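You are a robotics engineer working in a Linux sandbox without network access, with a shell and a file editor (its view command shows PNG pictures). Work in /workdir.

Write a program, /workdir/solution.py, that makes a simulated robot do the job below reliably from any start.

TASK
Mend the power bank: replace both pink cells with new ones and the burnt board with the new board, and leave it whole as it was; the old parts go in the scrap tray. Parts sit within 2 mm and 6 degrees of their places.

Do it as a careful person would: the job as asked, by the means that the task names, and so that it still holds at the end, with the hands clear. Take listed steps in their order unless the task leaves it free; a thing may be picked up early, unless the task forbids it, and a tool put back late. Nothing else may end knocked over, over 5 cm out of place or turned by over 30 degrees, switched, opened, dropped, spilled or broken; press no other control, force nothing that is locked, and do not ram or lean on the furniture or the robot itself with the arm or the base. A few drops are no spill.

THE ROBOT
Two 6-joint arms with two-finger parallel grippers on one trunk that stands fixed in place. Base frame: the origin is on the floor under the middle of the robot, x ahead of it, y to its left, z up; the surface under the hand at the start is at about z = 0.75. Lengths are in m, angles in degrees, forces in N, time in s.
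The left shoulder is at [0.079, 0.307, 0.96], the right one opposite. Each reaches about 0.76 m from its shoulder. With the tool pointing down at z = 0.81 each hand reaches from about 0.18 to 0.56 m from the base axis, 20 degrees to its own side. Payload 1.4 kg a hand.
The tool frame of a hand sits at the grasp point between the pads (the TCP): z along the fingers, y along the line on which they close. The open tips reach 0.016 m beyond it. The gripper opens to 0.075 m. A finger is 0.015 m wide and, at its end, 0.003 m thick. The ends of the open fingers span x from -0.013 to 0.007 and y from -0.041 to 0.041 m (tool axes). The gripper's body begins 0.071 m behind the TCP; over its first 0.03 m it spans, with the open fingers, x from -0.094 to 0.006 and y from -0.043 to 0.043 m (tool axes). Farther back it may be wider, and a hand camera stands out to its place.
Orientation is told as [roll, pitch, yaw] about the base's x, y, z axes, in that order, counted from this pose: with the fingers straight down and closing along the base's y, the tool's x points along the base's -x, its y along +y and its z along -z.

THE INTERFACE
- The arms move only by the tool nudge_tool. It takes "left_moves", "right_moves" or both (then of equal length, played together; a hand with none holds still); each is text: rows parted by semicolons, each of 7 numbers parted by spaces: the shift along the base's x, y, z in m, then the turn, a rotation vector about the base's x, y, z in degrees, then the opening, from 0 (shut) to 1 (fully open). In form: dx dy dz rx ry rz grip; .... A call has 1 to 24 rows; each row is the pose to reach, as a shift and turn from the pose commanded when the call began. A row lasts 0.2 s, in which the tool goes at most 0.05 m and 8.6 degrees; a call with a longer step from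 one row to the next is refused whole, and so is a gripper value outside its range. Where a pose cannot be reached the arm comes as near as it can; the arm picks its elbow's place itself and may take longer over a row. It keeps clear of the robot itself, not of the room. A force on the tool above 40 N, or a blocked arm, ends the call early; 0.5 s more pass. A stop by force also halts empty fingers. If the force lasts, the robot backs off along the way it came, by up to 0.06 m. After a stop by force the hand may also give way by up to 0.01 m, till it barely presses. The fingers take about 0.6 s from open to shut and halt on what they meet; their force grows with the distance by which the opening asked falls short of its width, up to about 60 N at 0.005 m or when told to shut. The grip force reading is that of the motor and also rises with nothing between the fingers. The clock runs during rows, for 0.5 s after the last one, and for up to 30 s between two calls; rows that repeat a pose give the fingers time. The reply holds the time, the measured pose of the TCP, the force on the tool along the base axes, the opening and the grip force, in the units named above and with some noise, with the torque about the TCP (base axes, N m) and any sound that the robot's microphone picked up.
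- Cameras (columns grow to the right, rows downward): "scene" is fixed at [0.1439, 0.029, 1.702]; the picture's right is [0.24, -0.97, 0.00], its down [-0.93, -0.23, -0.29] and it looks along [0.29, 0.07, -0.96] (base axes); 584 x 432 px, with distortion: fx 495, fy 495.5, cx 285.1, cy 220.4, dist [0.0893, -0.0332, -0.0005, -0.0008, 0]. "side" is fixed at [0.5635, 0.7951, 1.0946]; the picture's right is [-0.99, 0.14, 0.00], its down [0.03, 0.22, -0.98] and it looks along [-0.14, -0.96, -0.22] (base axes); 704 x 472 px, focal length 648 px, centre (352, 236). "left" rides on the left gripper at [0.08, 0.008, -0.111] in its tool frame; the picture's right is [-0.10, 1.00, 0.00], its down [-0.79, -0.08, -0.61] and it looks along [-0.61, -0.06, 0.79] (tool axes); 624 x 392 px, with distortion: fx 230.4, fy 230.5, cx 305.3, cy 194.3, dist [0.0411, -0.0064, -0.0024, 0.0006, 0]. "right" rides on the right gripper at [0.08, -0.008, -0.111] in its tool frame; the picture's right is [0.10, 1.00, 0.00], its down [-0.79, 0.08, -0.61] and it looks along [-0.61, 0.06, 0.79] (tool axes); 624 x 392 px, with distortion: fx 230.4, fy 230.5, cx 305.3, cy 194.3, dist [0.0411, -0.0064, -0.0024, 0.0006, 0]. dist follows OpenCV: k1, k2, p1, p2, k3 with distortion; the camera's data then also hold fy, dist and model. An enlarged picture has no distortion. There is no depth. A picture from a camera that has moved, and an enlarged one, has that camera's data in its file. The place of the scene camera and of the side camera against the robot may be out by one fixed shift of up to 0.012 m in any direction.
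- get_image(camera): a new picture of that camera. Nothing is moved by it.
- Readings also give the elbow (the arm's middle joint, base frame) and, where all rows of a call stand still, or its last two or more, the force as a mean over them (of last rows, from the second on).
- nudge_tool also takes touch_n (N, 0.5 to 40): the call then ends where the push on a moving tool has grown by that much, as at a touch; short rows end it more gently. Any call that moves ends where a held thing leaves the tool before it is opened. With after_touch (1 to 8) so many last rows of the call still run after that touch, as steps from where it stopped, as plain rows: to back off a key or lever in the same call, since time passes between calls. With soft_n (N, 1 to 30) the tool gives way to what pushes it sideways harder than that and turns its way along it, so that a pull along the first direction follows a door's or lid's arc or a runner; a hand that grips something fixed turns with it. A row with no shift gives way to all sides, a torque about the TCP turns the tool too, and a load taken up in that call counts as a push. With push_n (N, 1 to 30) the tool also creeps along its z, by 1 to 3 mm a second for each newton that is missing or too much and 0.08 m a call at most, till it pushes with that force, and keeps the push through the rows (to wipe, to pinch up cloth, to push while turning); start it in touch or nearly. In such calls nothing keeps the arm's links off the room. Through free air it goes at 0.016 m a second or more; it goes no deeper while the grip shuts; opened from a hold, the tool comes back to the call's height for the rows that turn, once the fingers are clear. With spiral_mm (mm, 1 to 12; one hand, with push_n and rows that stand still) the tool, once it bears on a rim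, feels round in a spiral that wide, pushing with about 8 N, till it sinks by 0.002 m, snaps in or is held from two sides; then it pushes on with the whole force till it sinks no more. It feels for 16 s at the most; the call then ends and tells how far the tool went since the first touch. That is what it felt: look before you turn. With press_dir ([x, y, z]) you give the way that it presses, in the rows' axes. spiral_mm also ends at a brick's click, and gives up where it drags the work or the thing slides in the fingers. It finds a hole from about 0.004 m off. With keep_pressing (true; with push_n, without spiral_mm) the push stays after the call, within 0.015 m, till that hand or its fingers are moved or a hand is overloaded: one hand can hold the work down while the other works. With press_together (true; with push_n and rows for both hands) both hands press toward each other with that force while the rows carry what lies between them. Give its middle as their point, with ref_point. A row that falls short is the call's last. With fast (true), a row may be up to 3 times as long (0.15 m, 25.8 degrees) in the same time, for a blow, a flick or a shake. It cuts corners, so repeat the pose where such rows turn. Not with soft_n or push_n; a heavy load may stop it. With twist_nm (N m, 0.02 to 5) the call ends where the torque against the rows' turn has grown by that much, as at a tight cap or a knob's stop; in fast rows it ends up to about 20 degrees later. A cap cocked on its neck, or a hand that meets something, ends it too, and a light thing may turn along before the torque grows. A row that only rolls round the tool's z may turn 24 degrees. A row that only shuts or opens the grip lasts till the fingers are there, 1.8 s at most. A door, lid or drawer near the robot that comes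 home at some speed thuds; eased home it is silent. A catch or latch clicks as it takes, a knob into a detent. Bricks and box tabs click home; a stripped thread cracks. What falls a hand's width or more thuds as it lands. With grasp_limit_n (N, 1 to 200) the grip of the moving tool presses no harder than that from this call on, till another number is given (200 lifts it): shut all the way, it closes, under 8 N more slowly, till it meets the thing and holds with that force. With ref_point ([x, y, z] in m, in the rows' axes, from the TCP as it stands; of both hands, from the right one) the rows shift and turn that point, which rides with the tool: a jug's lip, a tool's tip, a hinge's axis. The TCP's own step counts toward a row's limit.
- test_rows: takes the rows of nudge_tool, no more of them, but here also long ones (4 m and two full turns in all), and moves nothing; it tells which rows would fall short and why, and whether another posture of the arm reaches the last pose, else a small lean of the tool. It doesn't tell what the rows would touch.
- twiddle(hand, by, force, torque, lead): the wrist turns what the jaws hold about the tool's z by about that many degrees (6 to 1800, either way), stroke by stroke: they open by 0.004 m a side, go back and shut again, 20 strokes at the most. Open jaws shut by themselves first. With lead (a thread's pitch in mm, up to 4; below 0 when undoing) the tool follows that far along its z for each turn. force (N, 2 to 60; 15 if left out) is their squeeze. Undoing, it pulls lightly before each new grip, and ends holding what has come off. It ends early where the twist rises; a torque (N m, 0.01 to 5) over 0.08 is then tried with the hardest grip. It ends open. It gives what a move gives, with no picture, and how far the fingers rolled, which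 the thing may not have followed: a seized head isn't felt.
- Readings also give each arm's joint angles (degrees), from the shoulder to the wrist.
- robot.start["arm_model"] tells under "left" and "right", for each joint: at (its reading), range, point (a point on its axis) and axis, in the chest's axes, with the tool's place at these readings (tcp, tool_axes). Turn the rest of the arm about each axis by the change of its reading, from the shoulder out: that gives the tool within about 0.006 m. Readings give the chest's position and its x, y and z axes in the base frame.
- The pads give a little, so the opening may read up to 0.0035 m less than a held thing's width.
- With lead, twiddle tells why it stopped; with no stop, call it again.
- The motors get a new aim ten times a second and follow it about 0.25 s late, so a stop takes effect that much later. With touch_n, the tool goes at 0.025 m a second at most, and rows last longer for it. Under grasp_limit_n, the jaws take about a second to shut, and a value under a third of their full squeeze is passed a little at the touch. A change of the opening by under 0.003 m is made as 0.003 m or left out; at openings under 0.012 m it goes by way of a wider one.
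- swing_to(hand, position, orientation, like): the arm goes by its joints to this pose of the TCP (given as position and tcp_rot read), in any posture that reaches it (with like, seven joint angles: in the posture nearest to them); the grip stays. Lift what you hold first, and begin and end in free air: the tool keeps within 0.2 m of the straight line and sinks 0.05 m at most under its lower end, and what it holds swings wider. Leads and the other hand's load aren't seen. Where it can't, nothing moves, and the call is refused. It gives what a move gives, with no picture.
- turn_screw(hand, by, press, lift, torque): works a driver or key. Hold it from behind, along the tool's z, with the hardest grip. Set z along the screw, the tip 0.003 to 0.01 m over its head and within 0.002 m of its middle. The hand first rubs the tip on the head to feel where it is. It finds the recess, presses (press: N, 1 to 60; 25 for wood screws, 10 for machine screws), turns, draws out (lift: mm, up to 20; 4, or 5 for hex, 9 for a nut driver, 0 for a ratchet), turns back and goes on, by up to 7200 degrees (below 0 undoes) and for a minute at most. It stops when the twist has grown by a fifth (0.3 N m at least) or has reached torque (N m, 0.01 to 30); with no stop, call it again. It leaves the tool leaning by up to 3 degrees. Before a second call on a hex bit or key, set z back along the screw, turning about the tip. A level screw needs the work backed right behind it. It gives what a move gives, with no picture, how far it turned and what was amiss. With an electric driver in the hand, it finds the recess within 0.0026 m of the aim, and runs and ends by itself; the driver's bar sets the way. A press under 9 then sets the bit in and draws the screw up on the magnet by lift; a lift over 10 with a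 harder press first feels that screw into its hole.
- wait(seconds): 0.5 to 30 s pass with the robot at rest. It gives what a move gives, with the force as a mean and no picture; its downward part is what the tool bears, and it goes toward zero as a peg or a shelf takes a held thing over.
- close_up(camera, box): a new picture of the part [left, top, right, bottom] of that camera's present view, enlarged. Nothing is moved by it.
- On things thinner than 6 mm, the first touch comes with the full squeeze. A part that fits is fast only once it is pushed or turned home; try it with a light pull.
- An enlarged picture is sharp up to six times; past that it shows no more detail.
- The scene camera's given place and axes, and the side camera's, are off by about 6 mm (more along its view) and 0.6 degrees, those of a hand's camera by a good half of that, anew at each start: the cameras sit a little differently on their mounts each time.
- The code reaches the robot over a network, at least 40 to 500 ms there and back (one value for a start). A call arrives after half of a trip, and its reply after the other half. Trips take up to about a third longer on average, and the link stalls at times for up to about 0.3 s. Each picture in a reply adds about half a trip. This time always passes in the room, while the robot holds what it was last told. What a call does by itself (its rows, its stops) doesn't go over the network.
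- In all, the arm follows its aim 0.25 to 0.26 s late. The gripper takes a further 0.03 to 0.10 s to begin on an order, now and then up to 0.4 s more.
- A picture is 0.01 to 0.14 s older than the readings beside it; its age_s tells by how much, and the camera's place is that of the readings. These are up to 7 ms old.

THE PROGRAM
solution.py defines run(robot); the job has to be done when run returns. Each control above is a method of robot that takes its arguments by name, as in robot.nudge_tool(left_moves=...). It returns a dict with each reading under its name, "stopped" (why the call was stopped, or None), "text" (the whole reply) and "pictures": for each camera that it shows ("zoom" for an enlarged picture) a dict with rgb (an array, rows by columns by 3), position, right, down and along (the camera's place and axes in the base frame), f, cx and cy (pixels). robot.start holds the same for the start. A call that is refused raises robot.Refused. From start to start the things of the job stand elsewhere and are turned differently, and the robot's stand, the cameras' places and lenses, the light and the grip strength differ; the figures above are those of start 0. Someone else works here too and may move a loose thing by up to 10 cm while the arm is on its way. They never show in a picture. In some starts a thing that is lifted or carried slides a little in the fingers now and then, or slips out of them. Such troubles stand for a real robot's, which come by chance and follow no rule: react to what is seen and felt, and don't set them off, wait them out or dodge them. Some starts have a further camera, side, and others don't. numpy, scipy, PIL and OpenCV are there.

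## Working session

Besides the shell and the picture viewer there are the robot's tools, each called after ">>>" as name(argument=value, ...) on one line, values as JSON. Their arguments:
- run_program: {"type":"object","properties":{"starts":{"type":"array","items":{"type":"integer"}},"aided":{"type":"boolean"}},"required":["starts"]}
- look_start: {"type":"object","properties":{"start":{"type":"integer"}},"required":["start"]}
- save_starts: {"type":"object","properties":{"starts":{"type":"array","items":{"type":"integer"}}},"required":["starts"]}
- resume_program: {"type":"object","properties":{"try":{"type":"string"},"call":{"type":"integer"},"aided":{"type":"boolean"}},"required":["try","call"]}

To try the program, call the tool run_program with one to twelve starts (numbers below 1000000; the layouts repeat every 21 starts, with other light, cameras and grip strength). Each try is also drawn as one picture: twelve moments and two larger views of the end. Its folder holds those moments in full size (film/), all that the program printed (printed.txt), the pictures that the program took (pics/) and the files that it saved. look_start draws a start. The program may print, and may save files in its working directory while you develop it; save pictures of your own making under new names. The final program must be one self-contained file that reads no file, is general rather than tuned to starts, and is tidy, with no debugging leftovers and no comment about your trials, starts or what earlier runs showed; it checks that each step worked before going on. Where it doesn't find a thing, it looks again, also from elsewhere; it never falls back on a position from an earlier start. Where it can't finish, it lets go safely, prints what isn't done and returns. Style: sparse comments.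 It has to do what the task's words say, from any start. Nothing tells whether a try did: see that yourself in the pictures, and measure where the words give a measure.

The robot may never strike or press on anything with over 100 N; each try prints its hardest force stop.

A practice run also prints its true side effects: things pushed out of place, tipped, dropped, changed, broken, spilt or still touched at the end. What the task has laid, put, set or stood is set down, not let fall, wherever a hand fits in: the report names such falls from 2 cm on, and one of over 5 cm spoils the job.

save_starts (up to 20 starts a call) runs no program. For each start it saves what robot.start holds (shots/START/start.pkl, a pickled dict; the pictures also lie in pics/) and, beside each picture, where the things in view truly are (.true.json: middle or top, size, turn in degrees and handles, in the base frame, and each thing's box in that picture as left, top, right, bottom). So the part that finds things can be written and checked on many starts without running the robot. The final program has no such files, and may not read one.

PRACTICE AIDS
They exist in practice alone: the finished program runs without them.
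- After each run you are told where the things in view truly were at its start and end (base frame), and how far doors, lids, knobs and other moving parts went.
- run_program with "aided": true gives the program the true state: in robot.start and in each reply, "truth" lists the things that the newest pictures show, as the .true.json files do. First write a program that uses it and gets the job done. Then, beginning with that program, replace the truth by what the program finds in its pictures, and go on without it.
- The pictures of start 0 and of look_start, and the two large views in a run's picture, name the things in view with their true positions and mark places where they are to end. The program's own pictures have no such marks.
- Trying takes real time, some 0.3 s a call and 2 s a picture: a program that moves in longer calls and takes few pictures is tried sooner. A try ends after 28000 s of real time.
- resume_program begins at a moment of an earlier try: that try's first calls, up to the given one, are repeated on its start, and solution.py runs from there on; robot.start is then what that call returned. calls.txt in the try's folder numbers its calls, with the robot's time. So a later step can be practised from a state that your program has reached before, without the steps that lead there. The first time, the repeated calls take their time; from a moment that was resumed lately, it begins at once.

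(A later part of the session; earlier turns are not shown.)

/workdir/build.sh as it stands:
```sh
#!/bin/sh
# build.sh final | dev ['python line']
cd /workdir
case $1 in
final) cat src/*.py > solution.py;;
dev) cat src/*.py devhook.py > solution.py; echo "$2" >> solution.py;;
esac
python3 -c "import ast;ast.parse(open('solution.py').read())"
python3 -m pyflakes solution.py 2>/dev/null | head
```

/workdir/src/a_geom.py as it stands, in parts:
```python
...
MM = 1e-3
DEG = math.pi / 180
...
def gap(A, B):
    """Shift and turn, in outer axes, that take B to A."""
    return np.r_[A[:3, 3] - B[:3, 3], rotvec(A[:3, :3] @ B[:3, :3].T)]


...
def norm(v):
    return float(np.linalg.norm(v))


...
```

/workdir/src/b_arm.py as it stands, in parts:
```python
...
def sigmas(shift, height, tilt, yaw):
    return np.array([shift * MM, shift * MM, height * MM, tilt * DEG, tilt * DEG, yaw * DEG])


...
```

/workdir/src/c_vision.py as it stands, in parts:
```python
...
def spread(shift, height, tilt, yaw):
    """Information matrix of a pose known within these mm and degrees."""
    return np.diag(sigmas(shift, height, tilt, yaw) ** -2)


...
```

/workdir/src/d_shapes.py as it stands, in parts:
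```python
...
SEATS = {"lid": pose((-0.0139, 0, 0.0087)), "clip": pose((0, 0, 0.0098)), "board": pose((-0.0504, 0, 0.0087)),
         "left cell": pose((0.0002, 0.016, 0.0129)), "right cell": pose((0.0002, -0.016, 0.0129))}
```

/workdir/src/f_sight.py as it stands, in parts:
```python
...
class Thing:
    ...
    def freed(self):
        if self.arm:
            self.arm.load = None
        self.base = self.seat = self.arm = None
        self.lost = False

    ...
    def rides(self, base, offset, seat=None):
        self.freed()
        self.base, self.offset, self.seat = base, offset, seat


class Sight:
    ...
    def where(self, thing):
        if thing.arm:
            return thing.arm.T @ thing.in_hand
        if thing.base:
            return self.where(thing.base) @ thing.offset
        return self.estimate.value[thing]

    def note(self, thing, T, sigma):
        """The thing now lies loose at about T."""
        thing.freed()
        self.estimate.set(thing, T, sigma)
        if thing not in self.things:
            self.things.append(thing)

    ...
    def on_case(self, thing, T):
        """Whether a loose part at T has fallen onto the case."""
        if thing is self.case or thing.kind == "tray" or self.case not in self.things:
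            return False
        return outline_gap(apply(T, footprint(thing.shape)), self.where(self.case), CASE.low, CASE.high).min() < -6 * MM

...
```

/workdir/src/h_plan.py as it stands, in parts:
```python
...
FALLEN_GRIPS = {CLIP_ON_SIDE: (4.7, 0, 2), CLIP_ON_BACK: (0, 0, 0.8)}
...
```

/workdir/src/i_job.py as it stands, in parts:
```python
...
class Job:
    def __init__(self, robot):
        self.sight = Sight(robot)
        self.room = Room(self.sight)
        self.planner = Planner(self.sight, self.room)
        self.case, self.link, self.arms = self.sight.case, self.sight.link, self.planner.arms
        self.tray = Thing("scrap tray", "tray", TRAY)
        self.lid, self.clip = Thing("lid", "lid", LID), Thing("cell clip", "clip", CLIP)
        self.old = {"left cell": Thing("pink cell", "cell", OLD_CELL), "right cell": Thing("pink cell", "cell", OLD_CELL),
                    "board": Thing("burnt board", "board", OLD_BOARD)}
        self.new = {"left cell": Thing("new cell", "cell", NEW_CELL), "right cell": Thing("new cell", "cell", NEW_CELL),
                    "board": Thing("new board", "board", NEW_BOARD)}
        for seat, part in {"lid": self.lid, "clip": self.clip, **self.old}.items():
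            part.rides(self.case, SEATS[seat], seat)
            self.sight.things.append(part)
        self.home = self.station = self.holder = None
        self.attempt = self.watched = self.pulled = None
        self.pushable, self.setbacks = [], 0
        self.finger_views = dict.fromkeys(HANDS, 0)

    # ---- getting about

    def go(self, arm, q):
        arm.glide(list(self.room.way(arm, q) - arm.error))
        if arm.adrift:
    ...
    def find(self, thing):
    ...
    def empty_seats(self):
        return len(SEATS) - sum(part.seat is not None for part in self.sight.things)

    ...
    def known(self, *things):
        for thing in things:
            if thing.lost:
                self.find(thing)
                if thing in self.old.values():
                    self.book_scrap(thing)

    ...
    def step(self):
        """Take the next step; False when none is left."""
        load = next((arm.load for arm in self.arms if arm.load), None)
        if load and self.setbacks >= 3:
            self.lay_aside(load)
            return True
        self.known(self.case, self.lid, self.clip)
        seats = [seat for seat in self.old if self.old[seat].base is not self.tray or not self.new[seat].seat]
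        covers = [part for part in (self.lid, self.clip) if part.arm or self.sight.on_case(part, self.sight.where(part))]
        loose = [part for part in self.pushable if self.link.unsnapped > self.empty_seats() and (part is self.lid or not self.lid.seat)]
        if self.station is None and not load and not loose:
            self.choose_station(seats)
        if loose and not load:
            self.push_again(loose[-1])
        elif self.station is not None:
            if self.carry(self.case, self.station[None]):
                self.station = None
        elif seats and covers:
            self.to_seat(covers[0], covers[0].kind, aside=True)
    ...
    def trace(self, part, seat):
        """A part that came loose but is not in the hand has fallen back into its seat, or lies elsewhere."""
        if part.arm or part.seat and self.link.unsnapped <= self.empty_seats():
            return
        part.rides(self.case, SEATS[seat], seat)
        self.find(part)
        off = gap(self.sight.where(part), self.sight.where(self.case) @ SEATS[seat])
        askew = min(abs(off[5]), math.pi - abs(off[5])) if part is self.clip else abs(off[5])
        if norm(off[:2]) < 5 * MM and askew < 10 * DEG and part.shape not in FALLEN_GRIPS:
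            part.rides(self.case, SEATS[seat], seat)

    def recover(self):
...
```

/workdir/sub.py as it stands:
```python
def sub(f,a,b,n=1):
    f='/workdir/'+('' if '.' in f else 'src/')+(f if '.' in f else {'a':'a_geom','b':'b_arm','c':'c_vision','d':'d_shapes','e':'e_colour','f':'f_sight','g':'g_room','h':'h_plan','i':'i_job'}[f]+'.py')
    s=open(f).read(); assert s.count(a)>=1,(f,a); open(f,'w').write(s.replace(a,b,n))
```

View /workdir/v/a.png

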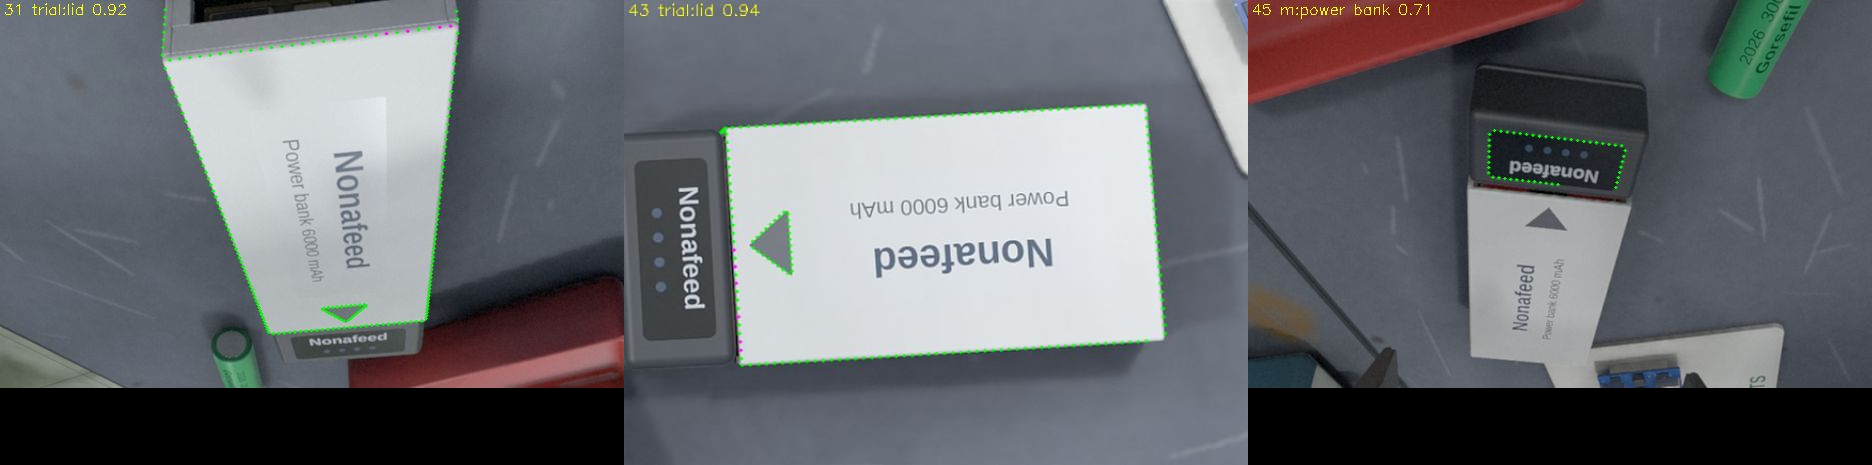

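```bash
cd /workdir && cat > e.py <<'E'
from sub import sub
sub('i','''        covers = [part for part in (self.lid, self.clip) if part.arm or self.sight.on_case(part, self.sight.where(part))]
''','''        fallen = [part for part in self.sight.things
                  if not (part.lost or part.base or part.arm) and self.sight.on_case(part, self.sight.where(part))]
        covers = [part for part in (self.lid, self.clip) if part.arm or part.seat or part in fallen]
''')
sub('i','if self.station is None and not load and not loose:','if self.station is None and not (load or loose or fallen):')
sub('i','''        if part.arm or part.seat and self.link.unsnapped <= self.empty_seats():
            return
        part.rides(self.case, SEATS[seat], seat)
        self.find(part)
        off = gap(self.sight.where(part), self.sight.where(self.case) @ SEATS[seat])
        askew = min(abs(off[5]), math.pi - abs(off[5])) if part is self.clip else abs(off[5])
        if norm(off[:2]) < 5 * MM and askew < 10 * DEG and part.shape not in FALLEN_GRIPS:
            part.rides(self.case, SEATS[seat], seat)
''','''        part.rides(self.case, SEATS[seat], seat)
        if self.link.unsnapped > self.empty_seats():
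            part.freed()
            self.sight.note(part, self.sight.where(self.case) @ SEATS[seat], sigmas(40, 3, 3, 30))
            part.lost = True
            self.known(part)
            off = gap(self.sight.where(part), self.sight.where(self.case) @ SEATS[seat])
            askew = min(abs(off[5]), math.pi - abs(off[5])) if part is self.clip else abs(off[5])
            if norm(off[:2]) < 7 * MM and askew < 10 * DEG and part.shape not in FALLEN_GRIPS:
                part.rides(self.case, SEATS[seat], seat)
''')
E
grep -n "def candidates" -A48 src/e_colour.py; cat src/g_room.py
```

```text
67:def candidates(view, shape, z, window, count=14):
68-    """The level poses in a window of the bench at which a view shows a shape's colours best."""
69-    step = 2 * MM if norm(shape.high - shape.low) < 0.09 else 3 * MM
70-    P = grid(*window, z + 0.8 * shape.high[2], step)
71-    yaws = np.arange(0, 360, 10)
72-    score = np.ones((len(yaws),) + P.shape[:2], np.float32)
73-    shares = hue_shares(shape)
74-    for hue, share in shares.items():
75-        image, paint = hue_at(view, hue, P), [p for p in shape.paint if p[0] == hue]
76-        main = hue == max(shares, key=shares.get)
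77-        for i, yaw in enumerate(yaws):
78-            match = cv2.filter2D(image, -1, stencil(paint, yaw, step, main), borderType=cv2.BORDER_CONSTANT)
79-            score[i] *= (np.maximum(match, 0) + (0 if main else 0.1)) ** share
80-    tops = np.argwhere((score == ndimage.maximum_filter(score, (9, 9, 9), mode=("wrap", "nearest", "nearest"))) & (score > 0.22))
81-    tops = tops[np.argsort(-score[tuple(tops.T)])[:count]]
82-    return [flat(*P[i, j, :2], z, yaws[k]) for k, i, j in tops]
83-
84-
85-def painted(view, shape, T):
86-    """How well a view bears out a shape's paint at T."""
87-    total, shares = 1.0, hue_shares(shape)
88-    for hue, share in shares.items():
89-        P = np.vstack([grid(np.multiply(x, MM), np.multiply(y, MM), 0.7 * shape.high[2], 1.5 * MM).reshape(-1, 3)
90-                       for name, x, y in shape.paint if name == hue])
91-        total *= max(hue_at(view, hue, apply(T, P)[None]).mean(), 0.25 * (share < max(shares.values()))) ** share
92-    return total
93-
94-
95-def bottle_votes(view, ground):
96-    """For each place on the bench: how much a bottle's label, blue over green, shows above it."""
97-    towards = np.arctan2(*np.moveaxis((view.eye - ground)[..., 1::-1], -1, 0))
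98-    votes = 0
99-    for a in np.linspace(-0.9, 0.9, 7):
100-        P = ground + 0.04 * np.stack([np.cos(towards + a), np.sin(towards + a), 0 * towards], -1)
101-        votes += np.minimum(hue_at(view, "blue", P + 0.193 * UP), hue_at(view, "green", P + 0.168 * UP)) / 7
102-    return votes


# ---------------------------------------------------------------- room to move

BENCH, STEP = ((0.1, 0.9), (-0.64, 0.64)), 4 * MM
MAT, WHITE, OTHER, UNSEEN = range(4)
CHEST = block((-150, 172), (-400, 400), (800, 898))
# Balls that fill the hand: x, y, z, radius and the gap each likes to keep, in mm. A finger's y counts from its pad.
FINGER = np.array([(-1, 1.5, 12, 4, 5), (-1, 2.5, 3, 5.5, 5), (-12, 2.5, 4, 5.5, 5), (-2, 3.5, -10, 7, 6),
                   (-23, 3.5, -8, 7, 6), (-5, 6, -26, 10, 8), (-33, 6, -22, 10, 8), (-8, 10, -44, 13, 12),
                   (-45, 10, -36, 13, 12), (-10, 11, -60, 14, 15), (-45, 11, -58, 14, 15), (-78, 11, -56, 14, 15)])
PALM = np.array([(x, y, -84, 21, 20) for x in (-76, -44, -12) for y in (-30, 0, 30)]
                + [(-40, 0, -120, 32, 20), (-44, 0, -166, 45, 20), (20, 0, -105, 18, 20), (52, 0, -110, 18, 20),
                   (90, 0, -119, 25, 20)])
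FINGERS = 2 * len(FINGER)


def balls(hand, q, opening):
    """Centres, radii and wanted gaps of the balls that fill an arm, for each posture."""
    T, places, axes = links(hand, q)
    finger = FINGER + (0, opening / 2, 0, 0, 0)
    own = np.vstack([finger, finger * (1, -1, 1, 1, 1), PALM]) * MM
    wrist = [places[..., 4, :] + side * 0.05 * axes[..., 4, :] for side in (1, -1)]
    limbs = [places[..., i, :] * (1 - t) + places[..., i + 1, :] * t for i in (1, 2) for t in (0.4, 0.6, 0.8, 1.0)]
    centres = np.concatenate([apply(T, own[:, :3]), np.stack(wrist + limbs, -2)], -2)
    return centres, np.r_[own[:, 3], [0.035] * 2, [0.045] * 8], np.r_[own[:, 4], [0.02] * 10]


def squeeze(gaps, wanted):
    """Cost of the tightest gap: 0 with room to spare, 4 at a touch, and 2 more for each mm of overlap."""
    return (4 * ramp(gaps / wanted, 1, 0) ** 2 + 2 * np.maximum(0, -gaps) / MM).max(-1)


def clash(first, second):
    """Cost of nearness for each posture of one arm's balls against each of another's."""
    (A, a, wanted_a), (B, b, wanted_b) = first, second
    square = (A * A).sum(-1)[:, None, :, None] + (B * B).sum(-1)[:, None, :] - 2 * (A[:, None] @ B.transpose(0, 2, 1))
    wanted = wanted_a[:, None] + wanted_b
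    gaps = np.sqrt(np.maximum(square, 0)) - a[:, None] - b - ramp(wanted, 0.012, 0.04) * 0.016
    return squeeze(gaps.reshape(len(A), len(B), -1), wanted.ravel() * 0.6)


def wide(mask, width):
    """The parts of a mask that are at least so wide."""
    disc = cv2.getStructuringElement(cv2.MORPH_ELLIPSE, (round(width / STEP) | 1,) * 2)
    return cv2.morphologyEx(mask.astype(np.uint8), cv2.MORPH_OPEN, disc) > 0


def signed_gap(mask):
    inside, outside = (cv2.distanceTransform(m.astype(np.uint8), cv2.DIST_L2, 5) for m in (mask, ~mask))
    return np.clip(outside - inside, -200, 200) * STEP


def hull_of(mask):
    filled = np.zeros(mask.shape, np.uint8)
    return cv2.fillConvexPoly(filled, cv2.convexHull(np.argwhere(mask)[:, ::-1].astype(np.int32)), 1) > 0


def covered(view, corners):
    """The pixels of a view that a convex body covers."""
    mask = np.zeros(view.size[::-1], np.uint8)
    ahead = corners[(corners - view.eye) @ view.T[:3, 2] > 0.01]
    if len(ahead) > 2:
        cv2.fillConvexPoly(mask, cv2.convexHull(np.clip(view.project(ahead), -9000, 9000).round().astype(np.int32)), 1)
    return mask > 0


class Room:
    """The bench as the cameras show it: bare mat, clutter, what lies beyond, and the tall bottle."""

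    def __init__(self, sight):
        self.sight = sight
        self.ground = grid(*BENCH, TABLE, STEP)
        self.bare = self.brink = self.bottle = None
        self.charts, self.layers, self.shunned = [], [], []

    def chart(self, camera):
        """Take an overview and label what it shows. The scene camera's comes first."""
        view = self.sight.overview(camera)
        r, b, light = np.moveaxis(tones(cv2.GaussianBlur(view.rgb, (0, 0), 1.3)) - view.mat, -1, 0)
        labels = np.full(r.shape, OTHER, np.uint8)
        labels[HUES["white"](r, b, light) > 0.5] = WHITE
        shade = np.clip(-light, 0, 1)
        labels[(np.hypot(r + 0.02 * shade, b - 0.03 * shade) < 0.075) & (light > -1.1) & (light < 0.45)] = MAT
        for arm in self.sight.arms.values():
            if view.camera == arm.hand:
                for solid in finger_shape(round(arm.width)).at(arm.T)[:-1]:
                    labels[covered(view, np.vstack([solid.corners + 4 * MM * d for d in np.r_[np.eye(3), -np.eye(3)]]))] = UNSEEN
                continue
            for centre, radius in zip(*balls(arm.hand, arm.q, arm.width)[:2]):
                if view.shows(centre, -200):
                    size = (radius + 0.02) * view.f[0] / ((centre - view.eye) @ view.T[:3, 2])
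                    cv2.circle(labels, tuple(int(v) for v in view.project(centre)), int(size), UNSEEN, -1)
        self.charts.append((view, labels))
        return view

    def discount_things(self):
        """Things that are tracked may move, so the charts show bare mat in their places."""
        for (view, labels), (thing, T) in itertools.product(self.charts, self.lying([])):
            box = block(*np.c_[thing.shape.low / MM - 6, thing.shape.high / MM + (6, 6, 0)])
            labels[covered(self.sight.place(view), apply(T, box.corners)) & (labels != UNSEEN)] = MAT

    def labelled(self, height):
        """For each overview: what it shows behind each place at a height over the bench."""
        P = self.ground + height * UP
        layers = []
        for view, labels in self.charts:
            u = np.clip(self.sight.place(view).project(P).round().astype(int), 0, view.size - 1)
            seen = view.shows(P) & ~CHEST.hides(view.eye, P.reshape(-1, 3)).reshape(P.shape[:2])
            layers.append(np.where(seen, labels[u[..., 1], u[..., 0]], UNSEEN))
        return np.array(layers)

    def refresh(self):
        """Lay the labels onto the bench, by the latest knowledge of the cameras."""
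        def open_mat(labels):
            return wide(~wide(labels != MAT, 0.012), 0.028)

        layers = self.labelled(0)
        seen = layers != UNSEEN
        bare = np.array([open_mat(labels) for labels in layers])
        regions, _ = ndimage.label(np.where(seen[0], bare[0], bare.any(0)) | (bare.sum(0) > 2))
        if not regions.any():
            raise Trouble("the bench is not to be seen")
        mat = regions == 1 + np.bincount(regions.ravel())[1:].argmax()
        bench = hull_of(mat)
        aisle = hull_of(mat | ((self.ground[..., 0] < 0.17) & (np.abs(self.ground[..., 1]) < 0.4)))
        plates = 2 * sum(wide(~wide(labels != WHITE, 0.03), 0.04) for labels in layers) >= seen.sum(0)
        seen_through = sum(wide(labels == MAT, 0.02) for labels in self.labelled(0.055))
        doubtful = ~mat & ~plates & (bench | ~aisle) & (seen_through < 2)
        bulky = ndimage.binary_dilation(wide(doubtful, 0.085), iterations=6, mask=wide(doubtful, 0.03))
        self.layers = [(signed_gap(bench & ~mat & seen.any(0)), 0.006, 0.3), (signed_gap(bulky) - 5 * MM, 0.072, 0.6),
                       (signed_gap(~aisle) + 0.02, 0.17, 0.06)]
        self.bare, self.brink = -signed_gap(mat), -signed_gap(bench)
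        votes = sum(ndimage.gaussian_filter(bottle_votes(view, self.ground), 3) for view, _ in self.charts)
        votes = votes * (self.bare < 0.02) * (self.ground[..., 0] > 0.2)
        self.bottle = self.ground.reshape(-1, 3)[votes.argmax()] if votes.max() > 0.15 else None

    def at(self, layer, P):
        index = np.moveaxis((P[..., :2] - self.ground[0, 0, :2]) / STEP, -1, 0)
        return ndimage.map_coordinates(layer, index, order=1, mode="nearest")

    def lying(self, skip):
        """The things on the bench, with their poses."""
        return [(thing, self.sight.where(thing)) for thing in self.sight.things
                if not (thing.arm or thing.lost or thing.seat or thing in skip)]

    def boxes(self, skip):
        """Pose, corners and top of each box that the things on the bench fill."""
        return [(T, low, high, T[2, 3] + high[2]) for thing, T in self.lying(skip) for low, high in thing.shape.bulk]

    def crowding(self, P, radius, wanted, skip=(), extra=()):
        """Cost of each set of balls against the bench and all that stands on it."""
        bottom = P[..., 2] - radius
        cost = squeeze(bottom - TABLE, np.where(radius > 0.015, wanted, 0.5 * MM))
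        cost += squeeze(CHEST.distance(P) - radius, wanted)
        low = (bottom < TABLE + 0.1).reshape(-1, len(radius)).any(0)
        if low.any():
            Q = P[..., low, :]
            cost += np.max([0 * cost] + [squeeze(column_gap(outline_gap(Q, *box), Q[..., 2] - top) - radius[low], wanted[low])
                                         for *box, top in itertools.chain(self.boxes(skip), extra)], axis=0)
        for layer, height, weight in self.layers:
            cost += weight * squeeze(column_gap(self.at(layer, P), P[..., 2] - TABLE - height) - radius, wanted)
        if self.bottle is not None:
            level = np.linalg.norm(P[..., :2] - self.bottle[:2], axis=-1)
            gaps = np.minimum(column_gap(level - 0.055, P[..., 2] - 1.02), column_gap(level - 0.03, P[..., 2] - 1.07))
            cost += 2 * squeeze(gaps - radius, 0.03)
        return cost

    def cost(self, arm, T, opening, skip=(), extra=()):
        """How awkward each of these tool poses is for an arm, leaving the other arm aside."""
        poses = T.reshape(-1, 4, 4)
        q = ik(arm.hand, poses)
        cost = posture_cost(q - arm.error)
        for who, failed in self.shunned:
            cost += 8 * (who is arm) * ramp(np.linalg.norm((poses - failed) / (0.25, 0.25, 0.25, 0.02), axis=(1, 2)), 1.5, 0.5)
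        fair = np.flatnonzero(cost < 60)
        for some in np.array_split(fair, 1 + len(fair) // 2000):
            if len(some):
                cost[some] += self.crowding(*balls(arm.hand, q[some], opening), skip, extra)
        return cost.reshape(T.shape[:-2])

    def leaning(self, arm, T, newtons, extra=()):
        """Cost of bearing down on the case with shut fingers at each of these poses."""
        q = arm.joints_for(T)
        aim = q + bend(arm.hand, q, -newtons * UP)
        P, radius, _ = balls(arm.hand, aim, 0)
        return (self.cost(arm, T, 0, [self.sight.case], extra) + (overshoot(arm.hand, q, aim) / 0.085) ** 4
                + posture_cost(aim) / 4 + squeeze(CHEST.distance(P) - radius, 0.01))

    def berth(self, thing, poses, wanted=0.03):
        """Cost of laying a thing at each of these poses on the mat."""
        P = apply(poses, footprint(thing.shape))
        gaps = self.at(self.bare, P)
        for other, T in self.lying([thing]):
            gaps = np.minimum(gaps, outline_gap(P, T, other.shape.low, other.shape.high))
        return squeeze(gaps - 6 * MM, wanted) + squeeze(self.at(self.brink, P) - 0.015, 0.05)

    def way(self, arm, end):
        """The postures along the freest way from where an arm stands to the posture end."""
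        start, other = arm.q, next(a for a in self.sight.arms.values() if a is not arm)
        t = np.linspace(0, 1, 25)

        def paths(vias, rise):
            knots = np.array([start, *vias, end])
            spans = np.r_[0, np.cumsum(np.abs(np.diff(knots, axis=0)).max(1) + 5)]
            q = np.stack([np.interp(t * spans[-1], spans, column) for column in knots.T], -1)
            T = fk(arm.hand, q)
            T[:, 2, 3] = np.interp(t * spans[-1], spans, fk(arm.hand, knots)[:, 2, 3]) + rise * ramp(0.5 - abs(t - 0.5), 0, 0.2)
            return ik(arm.hand, T)

        def best(options):
            q = np.array([paths(*option) for option in options])
            T = fk(arm.hand, q)
            body = balls(arm.hand, q.reshape(-1, 6), max(arm.width, arm.opening))
            cost = self.crowding(*body) + clash(body, balls(other.hand, other.q[None], other.width))[:, 0]
            cost = cost.reshape(len(q), -1) + 0.4 * posture_cost(q - arm.error)
            total = np.abs(np.diff(q, axis=1)).max(2).sum(1) / 150
            if arm.load:
                P = apply(T @ arm.load.in_hand, arm.load.shape.corners)
                cost += self.crowding(P, np.zeros(P.shape[-2]), np.full(P.shape[-2], 0.015))
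                total += 15 * T[..., 2, 3].max(1)
            i = (total + cost.max(1) + 3 * cost.mean(1)).argmin()
            return q[i], cost[i].max() - cost[i, [0, -1]].max(), options[i]

        high = [np.r_[q[0], PARK[1:5], q[5]] for q in (start, end)]
        path, excess, option = best([([], rise) for rise in (0, 0.02, 0.05, 0.1)] + [(high[:1], 0), (high[1:], 0), (high, 0)])
        if excess > 2:
            random = np.random.default_rng(0)
            vias = start + random.uniform(0, 1, (80, 6)) * (end - start) + random.normal(0, 14, (80, 6))
            path, excess, _ = best([option] + [([via], 0) for via in vias])
        if excess > 40:
            raise Trouble("the %s arm has no free way" % arm.hand)
        return path[1:]
```

```bash
cd /workdir && cat > e.py <<'E'
from sub import sub
sub('i','''        covers = [part for part in (self.lid, self.clip) if part.arm or self.sight.on_case(part, self.sight.where(part))]
''','''        fallen = [part for part in self.sight.things
                  if not (part.lost or part.base or part.arm) and self.sight.on_case(part, self.sight.where(part))]
        covers = [part for part in (self.lid, self.clip) if part.arm or part.seat or part in fallen]
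''')
sub('i','if self.station is None and not load and not loose:','if self.station is None and not (load or loose or fallen):')
sub('i','''        if part.arm or part.seat and self.link.unsnapped <= self.empty_seats():
            return
        part.rides(self.case, SEATS[seat], seat)
        self.find(part)
''','''        part.rides(self.case, SEATS[seat], seat)
        if self.link.unsnapped <= self.empty_seats():
            return
        self.find(part)
''')
sub('i','norm(off[:2]) < 5 * MM and askew','norm(off[:2]) < 7 * MM and askew')
sub('i','''            if self.pulled:
''','''            if self.pulled and not self.pulled[0].arm:
''')
sub('f','''        height, tilt = {"cell": (3, 2), "board": (6, 2), "clip": (2, 2), "lid": (1.5, 1)}.get(thing.kind, (0.3, 0.2))
''','''        lie = np.array({"cell": (3, 2), "board": (6, 2), "clip": (2, 2), "lid": (1.5, 1)}.get(thing.kind, (0.3, 0.2)))
''')
sub('f','''            doubt = sigmas(40, height + 5 * perched, tilt + 5 * perched, 15)
            prior = np.diag((doubt + sigmas(-30, 4, 1 if view.camera == "scene" else 3, -5)) ** -2)
''','''            height, tilt = lie + 5 * perched
            prior = spread(10, height + 4, tilt + (1 if view.camera == "scene" else 3), 10)
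''')
sub('f','self.note(thing, T, doubt)','self.note(thing, T, sigmas(40, height, tilt, 15))')
E
python3 e.py; grep -n "def spread" -A4 src/*.py; ./build.sh dev 'DEV["keep"]=1; DEV["sabotage"]=0.7; PATIENCE=40'
```

```text
src/c_vision.py:276:def spread(shift, height, tilt, yaw):
src/c_vision.py-277-    """Information matrix of a pose known within these mm and degrees."""
src/c_vision.py-278-    return np.diag(sigmas(shift, height, tilt, yaw) ** -2)
src/c_vision.py-279-
src/c_vision.py-280-
```

>>> run_program(starts=[106,107,110], aided=true)

```text
start 106: the program ran to its end; ended at 1236 s after 857 calls; force stops 1, the hardest at 40 N; side effects: none; picture: runs/052_start106/film.png
truly, at the start (base frame, m): power bank case middle [0.493, 0.057, 0.763], turned -110.0 degrees; new board middle [0.467, 0.175, 0.766], turned -90.0 degrees; new green cell middle [0.404, -0.022, 0.759], turned -117.0 degrees; new green cell middle [0.518, 0.341, 0.759], turned -25.0 degrees; white power bank lid middle [0.498, 0.07, 0.768], turned -110.0 degrees; scrap tray top [0.517, -0.083, 0.754], turned 92.0 degrees; white spares tray middle [0.455, 0.215, 0.756], turned -90.0 degrees; red scrap tray middle [0.517, -0.083, 0.765], turned 92.0 degrees; warmer switch middle [0.637, 0.164, 0.783], slid to -0.0 (shut 0.0, open 0.016)
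truly, at the end (base frame, m): power bank case middle [0.492, 0.063, 0.763], turned -106.0 degrees; new board middle [0.506, 0.112, 0.763], turned -106.0 degrees; new green cell middle [0.507, 0.058, 0.763], turned -108.0 degrees; new green cell middle [0.476, 0.068, 0.763], turned -104.0 degrees; yellow cell clip middle [0.492, 0.063, 0.767], turned -107.0 degrees; white power bank lid middle [0.496, 0.076, 0.768], turned -106.0 degrees; pink cell middle [0.521, -0.097, 0.763], turned -88.0 degrees; pink cell middle [0.556, -0.09, 0.763], turned -88.0 degrees; burnt board middle [0.489, -0.087, 0.758], turned 2.0 degrees; scrap tray top [0.518, -0.084, 0.754], turned 92.0 degrees; white spares tray middle [0.455, 0.215, 0.756], turned -90.0 degrees; blue bottle cap middle [0.688, -0.271, 1.061], turned -50.0 degrees
truly, parts that move: warmer switch slides from 0 (shut) to 16 (open) mm: -0 at the start, -0 to -0 on the way, -0 at the end
Setback: the cell clip slipped (sabotage)
Setback: the cell clip slipped (sabotage)
Setback: the pink cell slipped (sabotage)
Setback: the new cell slipped (sabotage)
Setback: the burnt board slipped (sabotage)
Setback: the left arm was stopped: stopped in row 5 (left hand): the force on the tool passed its limit at 40 N (the readings are from after the stop); the commanded pose is now the measured one
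Setback: the power bank is not to be seen
Setback: the lid slipped (sabotage)
The power bank is mended.
troubles 8 calls 857 pics 219 real 912 cpu 150

start 107: the program ran to its end; ended at 1434 s after 975 calls; force stops 0; side effects: none; picture: runs/052_start107/film.png
truly, at the start (base frame, m): power bank case middle [0.376, -0.005, 0.763], turned -123.0 degrees; new board middle [0.374, 0.157, 0.766], turned -112.0 degrees; new green cell middle [0.463, 0.18, 0.759], turned -121.0 degrees; new green cell middle [0.494, 0.058, 0.759], turned -37.0 degrees; white power bank lid middle [0.384, 0.006, 0.768], turned -123.0 degrees; burnt board middle [0.404, 0.037, 0.763], turned -123.0 degrees; scrap tray top [0.355, -0.165, 0.754], turned -90.0 degrees; red scrap tray middle [0.355, -0.165, 0.765], turned -90.0 degrees; white spares tray middle [0.377, 0.198, 0.756], turned -112.0 degrees; large water bottle middle [0.588, -0.321, 0.907], turned -50.0 degrees; blue bottle cap middle [0.588, -0.321, 1.061], turned -50.0 degrees; warmer switch middle [0.537, 0.114, 0.783], slid to -0.0 (shut 0.0, open 0.016); screen warmer middle [0.62, 0.18, 0.785], turned -90.0 degrees; blue opening pick middle [0.539, 0.335, 0.75], turned -81.0 degrees; clear beaker middle [0.545, 0.455, 0.853], turned -90.0 degrees; white glue spreader middle [0.7, -0.061, 0.753], turned -82.0 degrees
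truly, at the end (base frame, m): power bank case middle [0.394, 0.015, 0.763], turned -125.0 degrees; new board middle [0.423, 0.057, 0.763], turned -125.0 degrees; new green cell middle [0.38, 0.025, 0.763], turned -126.0 degrees; new green cell middle [0.407, 0.006, 0.763], turned -124.0 degrees; yellow cell clip middle [0.394, 0.015, 0.767], turned -125.0 degrees; white power bank lid middle [0.402, 0.027, 0.768], turned -125.0 degrees; pink cell middle [0.374, -0.153, 0.763], turned 0.0 degrees; pink cell middle [0.373, -0.194, 0.763], turned 0.0 degrees; burnt board middle [0.326, -0.167, 0.758], turned -179.0 degrees; scrap tray top [0.356, -0.167, 0.754], turned -90.0 degrees; blue bottle cap middle [0.588, -0.321, 1.061], turned -50.0 degrees; large water bottle middle [0.588, -0.321, 0.907], turned -50.0 degrees; white spares tray middle [0.377, 0.198, 0.756], turned -112.0 degrees; clear beaker middle [0.545, 0.455, 0.853], turned -90.0 degrees; red scrap tray middle [0.356, -0.167, 0.765], turned -90.0 degrees
truly, parts that move: warmer switch slides from 0 (shut) to 16 (open) mm: -0 at the start, -0 to -0 on the way, -0 at the end
Setback: the lid slipped (sabotage)
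Setback: the cell clip slipped (sabotage)
Setback: the pink cell slipped (sabotage)
Setback: the new cell slipped (sabotage)
Setback: the pink cell slipped (sabotage)
Setback: the new cell slipped (sabotage)
Setback: the burnt board slipped (sabotage)
Setback: the burnt board slipped (sabotage)
Setback: the new board slipped (sabotage)
Setback: the lid is not to be seen
Setback: the lid slipped (sabotage)
The power bank is mended.
troubles 11 calls 975 pics 248 real 1055 cpu 167

start 110: the program ran to its end; ended at 979 s after 589 calls; force stops 0; side effects: pb case on the floor; pb spent1 on the floor; pb spent2 on the floor; pb burnt on the floor; picture: runs/052_start110/film.png
truly, at the start (base frame, m): power bank case middle [0.444, -0.125, 0.763], turned 178.0 degrees; new board middle [0.527, 0.183, 0.766], turned -131.0 degrees; new green cell middle [0.582, 0.08, 0.759], turned 164.0 degrees; new green cell middle [0.632, 0.134, 0.759], turned -23.0 degrees; white power bank lid middle [0.458, -0.125, 0.768], turned 178.0 degrees; scrap tray top [0.392, 0.08, 0.754], turned -154.0 degrees; large water bottle middle [0.366, -0.325, 0.907], turned -95.0 degrees; red scrap tray middle [0.392, 0.08, 0.765], turned -154.0 degrees; clear swing hood middle [0.473, -0.505, 0.943], turned to -0.0 degrees (shut 0.0, open 72.0); white glue spreader middle [0.629, -0.22, 0.753], turned -127.0 degrees; tall black gift box lid middle [0.563, -0.472, 0.946], turned -135.0 degrees; blue swing-hood box middle [0.482, -0.512, 0.912], turned -135.0 degrees; tall black gift box middle [0.563, -0.472, 0.92], turned -135.0 degrees; white spares tray middle [0.544, 0.221, 0.756], turned -131.0 degrees; glue tin lid middle [0.686, -0.262, 0.767], turned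 -135.0 degrees; warmer switch middle [0.637, 0.019, 0.783], slid to -0.0 (shut 0.0, open 0.016)
truly, at the end (base frame, m): power bank case middle [0.407, 0.322, 0.013], turned 130.0 degrees; new board middle [0.527, 0.183, 0.766], turned -131.0 degrees; new green cell middle [0.582, 0.08, 0.759], turned 164.0 degrees; new green cell middle [0.632, 0.134, 0.759], turned -23.0 degrees; yellow cell clip middle [0.326, 0.007, 0.757], turned 61.0 degrees; white power bank lid middle [0.344, -0.138, 0.759], turned -60.0 degrees; pink cell middle [0.395, 0.311, 0.013], turned 130.0 degrees; pink cell middle [0.42, 0.332, 0.013], turned 130.0 degrees; burnt board middle [0.44, 0.283, 0.013], turned 130.0 degrees; scrap tray top [0.392, 0.08, 0.754], turned -154.0 degrees; blue bottle cap middle [0.366, -0.325, 1.061], turned -95.0 degrees; large water bottle middle [0.366, -0.325, 0.907], turned -95.0 degrees; clear swing hood middle [0.473, -0.505, 0.943], turned to -0.0 degrees (shut 0.0, open 72.0); white lotion bottle cap middle [0.482, -0.609, 1.048], turned -108.0 degrees; blue swing-hood box middle [0.482, -0.512, 0.912], turned -135.0 degrees; steel wristwatch middle [0.35, -0.615, 0.899], turned -107.0 degrees
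truly, parts that move: clear swing hood turns from 0 (shut) to 72 (open) degrees: -0 at the start, -0 to -0 on the way, -0 at the end; warmer switch slides from 0 (shut) to 16 (open) mm: -0 at the start, -0 to -0 on the way, -0 at the end; watch bracelet end turns from 0 (shut) to 100 (open) degrees: -0 at the start, -0 to -0 on the way, -0 at the end
Setback: the power bank slipped (sabotage)
Setback: something is in the way of the power bank
Setback: the pink cell slipped (sabotage)
Setback: the pink cell did not come loose
Setback: the pink cell did not come loose
Setback: the power bank is not to be seen
Setback: the power bank cannot be found
Setback: the power bank cannot be found
Setback: the power bank cannot be found
Giving up: the power bank cannot be found
Not done: the pink cell is not in the scrap tray; the pink cell is not in the scrap tray; the burnt board is not in the scrap tray; the new cell is not in its place; the new cell is not in its place; the new board is not in its place; the cell clip is not in its place; the lid is not in its place; the power bank is not back where it lay.
troubles 9 calls 589 pics 230 real 800 cpu 196
```

```bash
cd /workdir && ./lg 052_start110 1 150 | grep -v "^  way" | cut -c1-170
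```

```text
PICK_UP c36 power bank [left cost 0.8 B tilt -25 roll 0/0 last [415. -80.] 110]
  down [ 0.5 0.5 -0.2 -0. 0.2 -0.1] q [ 54. 62. 59. 45. 108. 51.] F [ 0.1 -0.1 -0.2]
  grip 0 -> 57.3
  ** DROP at 6
  !! c60 the power bank slipped (sabotage)
RECOVER c60
SET_DOWN c61 power bank [415. -80.] 110 
  down [ 5.9 1.4 7.8 0.2 -1.6 -0.1] q [ 41. 43. 95. 20. 77. -25.] F [ 2.1 -2.6 -7.7]
  !! c68 something is in the way of the power bank
RECOVER c68
SET_DOWN c71 power bank [415. -80.] 110 
  down [ 4.1 1.2 8.3 0.3 -1.1 0. ] q [ 41. 43. 95. 20. 77. -25.] F [ 1.7 -2.3 -5.5]
  press 4 [ 0. 0. -9.8 0. 0. 0. ] -> [-0.2 -0.1 0.4 0.2 0.2 0.1] over 21
  grip 67 -> 67.2
PULL_OUT c83 lid [right cost 5.2 A tilt -25 roll 0/0 mat [ 340. -140.] -60]
HOLD_CASE c83 left [57.  0.] 90 
  down [ 2. -3.9 0.9 -1.2 -0.8 -0.1] q [ 29. 41. 114. -13. 62. 62.] F [ 0.3 -1.1 -1.3]
  press 18  -> [-0.7 2.9 -5.6 1.1 0.2 0.5] over 111
  down [ 0. 0.2 -0.2 0. 0. 0. ] q [ 25. 43. 91. 44. 65. -87.] F [ 0.2 0.1 -0.4]
  grip 0 -> 57.3
  >> c118 nudge_tool  heard: pop
SET_DOWN c125 lid [ 340. -140.] -60 
  down [ 1.3 0.1 0.2 -0. -0.2 0.3] q [ 36. 29. 118. 35. 116. 96.] F [ 0.6 0.1 -2.6]
  press 4 z 0.2 -> z 0.0 over 9
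  grip 67 -> 67.2
PULL_OUT c141 cell clip [right cost 6.5 A tilt -40 roll 0/0 mat [320.  -0.] 60]
HOLD_CASE c141 left [55.  0.] 90 
  down [-1.3 -1.7 -0.3 -0.6 0.1 -0.5] q [ 32. 41. 105. 5. 68. 60.] F [ 0.6 -1. -1.8]
  press 18  -> [-0.6 3.6 -4.8 1.2 0.2 0.4] over 102
  down [ 0.3 -1.9 1.5 -0.4 -0.1 0. ] q [ 20. 45. 90. 46. 50. -94.] F [-0.1 -0.1 -0.4]
    fine [-0.1 0.2 -0.6] F -0.2
  grip 0 -> 50.1
  >> c178 nudge_tool  heard: pop
SET_DOWN c185 cell clip [320.  -0.] 60 
  down [ 3.9 -1.2 0.3 -0. -1.1 -0.1] q [ 46. 27. 134. -21. 81. -11.] F [ 1.1 1.6 -4.1]
  press 4 z 0.5 -> z 0.2 over 25
  grip 60 -> 60.0
PULL_OUT c200 pink cell [right cost 3.3 A tilt -30 roll 0/0 last [401.  77.] 26]
HOLD_CASE c200 left [56. -6.] 60 
  down [ 0.8 -1.1 -0.1 -0.5 -0.1 0.1] q [27. 54. 83. 26. 46. 27.] F [-0. -0.6 -1.2]
  press 18  -> [ 0.8 2.1 -4.2 0.9 -0.2 0.2] over 88
  down [ 0.4 -0.6 1.4 -0.2 0.1 0.1] q [ 23. 41. 96. 41. 61. -90.] F [ 0.1 0.5 -1.9]
    fine [-1. -0.9 -1.8] F -1.4
    fine [-1.3 -0.4 -2. ] F -0.8
    fine [-0.2 -0.3 -1.3] F -1.3
  >> c233 nudge_tool  heard: pop
  grip 0 -> 16.8
  ** DROP at 29
  !! c239 the pink cell slipped (sabotage)
RECOVER c239
TRACE c245 pink cell left cell
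FIND c245 pink cell
PULL_OUT c247 pink cell [right cost 5.1 A tilt -45 roll 0/0 last [401.  77.] 26]
HOLD_CASE c247 left [54. -5.] 60 
  down [ 1.9 -2. -1. -0.5 -0.3 0.3] q [30. 53. 79. 33. 57. 30.] F [ 0.1 -1.6 -2.1]
  press 18  -> [ 0.7 2.4 -4.1 0.5 -0.5 0.1] over 85
  down [-1.3 -1.2 0.2 -0. -0.1 -0.3] q [ 17. 47. 91. 49. 46. -101.] F [-0. 0.6 -1.4]
    fine [ 0.7 -0. -0.4] F -0.9
  >> c278 nudge_tool  heard: snap
  grip 0 -> 18.0
  >> c284 nudge_tool  heard: pop
  >> c285 nudge_tool  heard: snap
  grip 31 -> 30.9
  !! c287 the pink cell did not come loose
RECOVER c287
TRACE c293 pink cell left cell
FIND c293 power bank
PULL_OUT c295 pink cell [right cost 7.6 A tilt -18 roll 0/0 last [401.  77.] 26]
HOLD_CASE c295 left [57. -7.] 60 
  down [ 1.8 -1.4 -0.1 -0.5 -0.4 -0.1] q [25. 55. 89. 12. 38. 33.] F [ 0.2 -0.1 -0.8]
  press 22  -> [ 1.3 2.2 -5.8 0.8 -0.5 0.3] over 113
  down [ 0.3 -1.5 -0. -0.3 0. 0. ] q [ 28. 41. 95. 42. 73. -87.] F [ 0.2 0.1 -1.3]
    fine [ 0.4 0.2 -1. ] F -0.2
  grip 0 -> 16.8
  grip 31 -> 30.9
  !! c335 the pink cell did not come loose
RECOVER c335
  >> c341 nudge_tool  heard: thud, thud
TRACE c341 pink cell left cell
PULL_OUT c341 pink cell [right cost 13.4 A tilt -35 roll 0/0 last [402.  77.] 26]
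HOLD_CASE c341 left [56. -6.] 60 
  !! c346 the power bank is not to be seen
RECOVER c346
FIND c346 power bank
  !! c430 the power bank cannot be found
RECOVER c430
FIND c430 power bank
  !! c508 the power bank cannot be found
RECOVER c508
FIND c508 power bank
  !! c589 the power bank cannot be found
RECOVER c589
AT lid  [ 340. -141. 750.] -60 err [-3.8 -3.1] 0
AT cell clip  [324. 3. 750.] 60 err [-2.3 -4.3] -1
AT pink cell left cell [409. -97. 763.] 114 err [ 14.4 -407.8] -16
AT pink cell right cell [439. -84. 763.] 114 err [ 43.6 -394.7] -16
AT burnt board board [ 445. -136. 759.] 114 err [ 4.7 -419.5] -16
AT scrap tray  [393. 77. 750.] -154
AT new cell  [632. 130. 759.] -23 err [-0.2 -3.9] 0
AT new cell  [581. 76. 760.] 164 err [-0.5 -3.6] 0
AT new board  [532. 178. 759.] -132 err [ 4.8 -4.5] -1
BOTTLE [ 356. -324. 750.]
```

View /workdir/runs/052_start110/film.png

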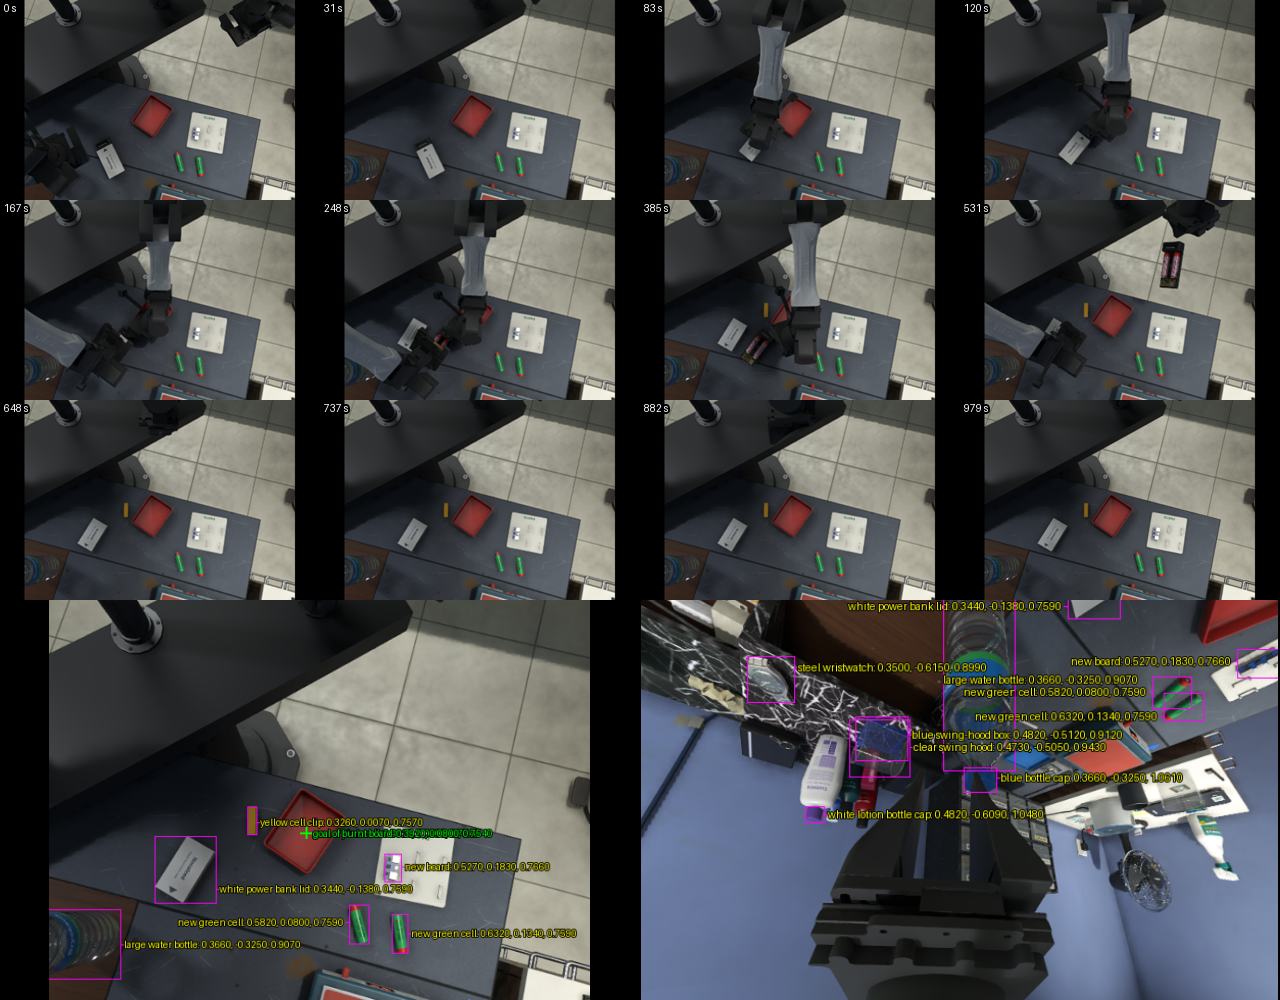

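```bash
cd /workdir && sed -n '/PULL_OUT c247/,/RECOVER c346/p' runs/052_start110/log.txt | cut -c1-150; sed -n 322,343p runs/052_start110/calls.txt | cut -c1-200; ls runs/052_start110/film
```

```text
PULL_OUT c247 pink cell [right cost 5.1 A tilt -45 roll 0/0 last [401.  77.] 26]
HOLD_CASE c247 left [54. -5.] 60 
  way right cost 0.8 top 392
  way left cost 0.0 top 363
    f67 l m:power bank 0.78 269 [1.4 0.2 2.4 0.5 0.5 0.9]
    f68 l m:power bank 0.73 247 [-0.7 1. 1.9 0.4 0.4 0.1]
  down [ 1.9 -2. -1. -0.5 -0.3 0.3] q [30. 53. 79. 33. 57. 30.] F [ 0.1 -1.6 -2.1]
  press 18  -> [ 0.7 2.4 -4.1 0.5 -0.5 0.1] over 85
  way right cost 0.2 top 395
    f69 r m:power bank 0.76 362 [ 0.7 -1.1 0.4 -0.4 0. 1.1]
    f70 r m:power bank 0.77 410 [ 0.1 0. -0.1 -0.2 0.1 0. ]
    f71 r m:power bank 0.76 408 [ 0.3 -0.2 0.3 -0.2 0.2 -0. ]
    wait
    f72 r m:power bank 0.75 373 [-0.8 0.2 -0.1 -0.2 0.3 0.2]
  down [-1.3 -1.2 0.2 -0. -0.1 -0.3] q [ 17. 47. 91. 49. 46. -101.] F [-0. 0.6 -1.4]
    fine [ 0.7 -0. -0.4] F -0.9
  >> c278 nudge_tool  heard: snap
  grip 0 -> 18.0
  >> c284 nudge_tool  heard: pop
  >> c285 nudge_tool  heard: snap
  grip 31 -> 30.9
  !! c287 the pink cell did not come loose
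RECOVER c287
  way left cost 0.0 top 373
TRACE c293 pink cell left cell
FIND c293 power bank
    f73 r trial:power bank 0.82 489 [-2.8 3.7 1. -0.1 0.4 4.1]
    f74 r trial:power bank 0.59 156 [-2.5 6.1 1.2 -0.3 0.1 3.9]
    f75 r trial:power bank 0.59 157 [-2.5 3.1 1.2 -0.3 0.1 3.9]
    f76 r trial:power bank 0.65 53 [-4.3 15.4 -4.7 -3. -1.3 0.5]
PULL_OUT c295 pink cell [right cost 7.6 A tilt -18 roll 0/0 last [401.  77.] 26]
HOLD_CASE c295 left [57. -7.] 60 
  way right cost 0.0 top 395
  way left cost 0.0 top 365
    f77 l m:power bank 0.79 288 [ 0.7 -1.3 0.9 0.1 0.3 -1.5]
    f78 l m:power bank 0.81 206 [0.9 1.1 0.1 0.1 0.2 0. ]
  down [ 1.8 -1.4 -0.1 -0.5 -0.4 -0.1] q [25. 55. 89. 12. 38. 33.] F [ 0.2 -0.1 -0.8]
  press 22  -> [ 1.3 2.2 -5.8 0.8 -0.5 0.3] over 113
  way right cost 0.0 top 391
    f79 r m:power bank 0.86 539 [ 0.6 0.8 0.3 -0.5 -0.1 1.7]
    wait
    f80 r m:power bank 0.84 515 [ 0.3 -1.3 0.2 -0.4 0. -0. ]
    f81 r m:power bank 0.82 475 [ 0.6 -1. 0.3 -0.2 -0.1 -0.1]
    f82 r m:power bank 0.82 455 [ 0.2 -0.7 -0. -0.1 -0.1 -0.1]
  down [ 0.3 -1.5 -0. -0.3 0. 0. ] q [ 28. 41. 95. 42. 73. -87.] F [ 0.2 0.1 -1.3]
    fine [ 0.4 0.2 -1. ] F -0.2
  grip 0 -> 16.8
  grip 31 -> 30.9
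  !! c335 the pink cell did not come loose
RECOVER c335
  way left cost 0.0 top 372
  >> c341 nudge_tool  heard: thud, thud
TRACE c341 pink cell left cell
PULL_OUT c341 pink cell [right cost 13.4 A tilt -35 roll 0/0 last [402.  77.] 26]
HOLD_CASE c341 left [56. -6.] 60 
  way right cost 0.0 top 391
  way left cost 0.0 top 365
    f83 l m:power bank 0.05 15 [-0.6 5.3 -0.7 0.1 0.2 6.2]
    f84 l m:power bank 0.14 43 [-13.6 -0.5 -0.5 -0. 0.3 19.4]
  !! c346 the power bank is not to be seen
RECOVER c346
322 503.1 s nudge_tool
323 504.2 s nudge_tool
324 505.4 s nudge_tool
325 506.6 s nudge_tool
326 508.0 s nudge_tool
327 509.1 s nudge_tool
328 510.4 s nudge_tool
329 511.6 s nudge_tool
330 512.8 s nudge_tool
331 513.9 s nudge_tool
332 515.7 s nudge_tool
333 516.9 s nudge_tool
334 518.1 s nudge_tool
335 519.4 s nudge_tool
336 521.2 s nudge_tool
337 524.0 s nudge_tool
338 525.4 s nudge_tool
339 526.7 s nudge_tool
340 531.0 s nudge_tool
341 532.3 s nudge_tool
342 540.7 s nudge_tool
343 544.5 s nudge_tool
00_0s.png
01_31s.png
02_83s.png
03_120s.png
04_167s.png
05_248s.png
06_385s.png
07_531s.png
08_648s.png
09_737s.png
10_882s.png
11_979s.png
```

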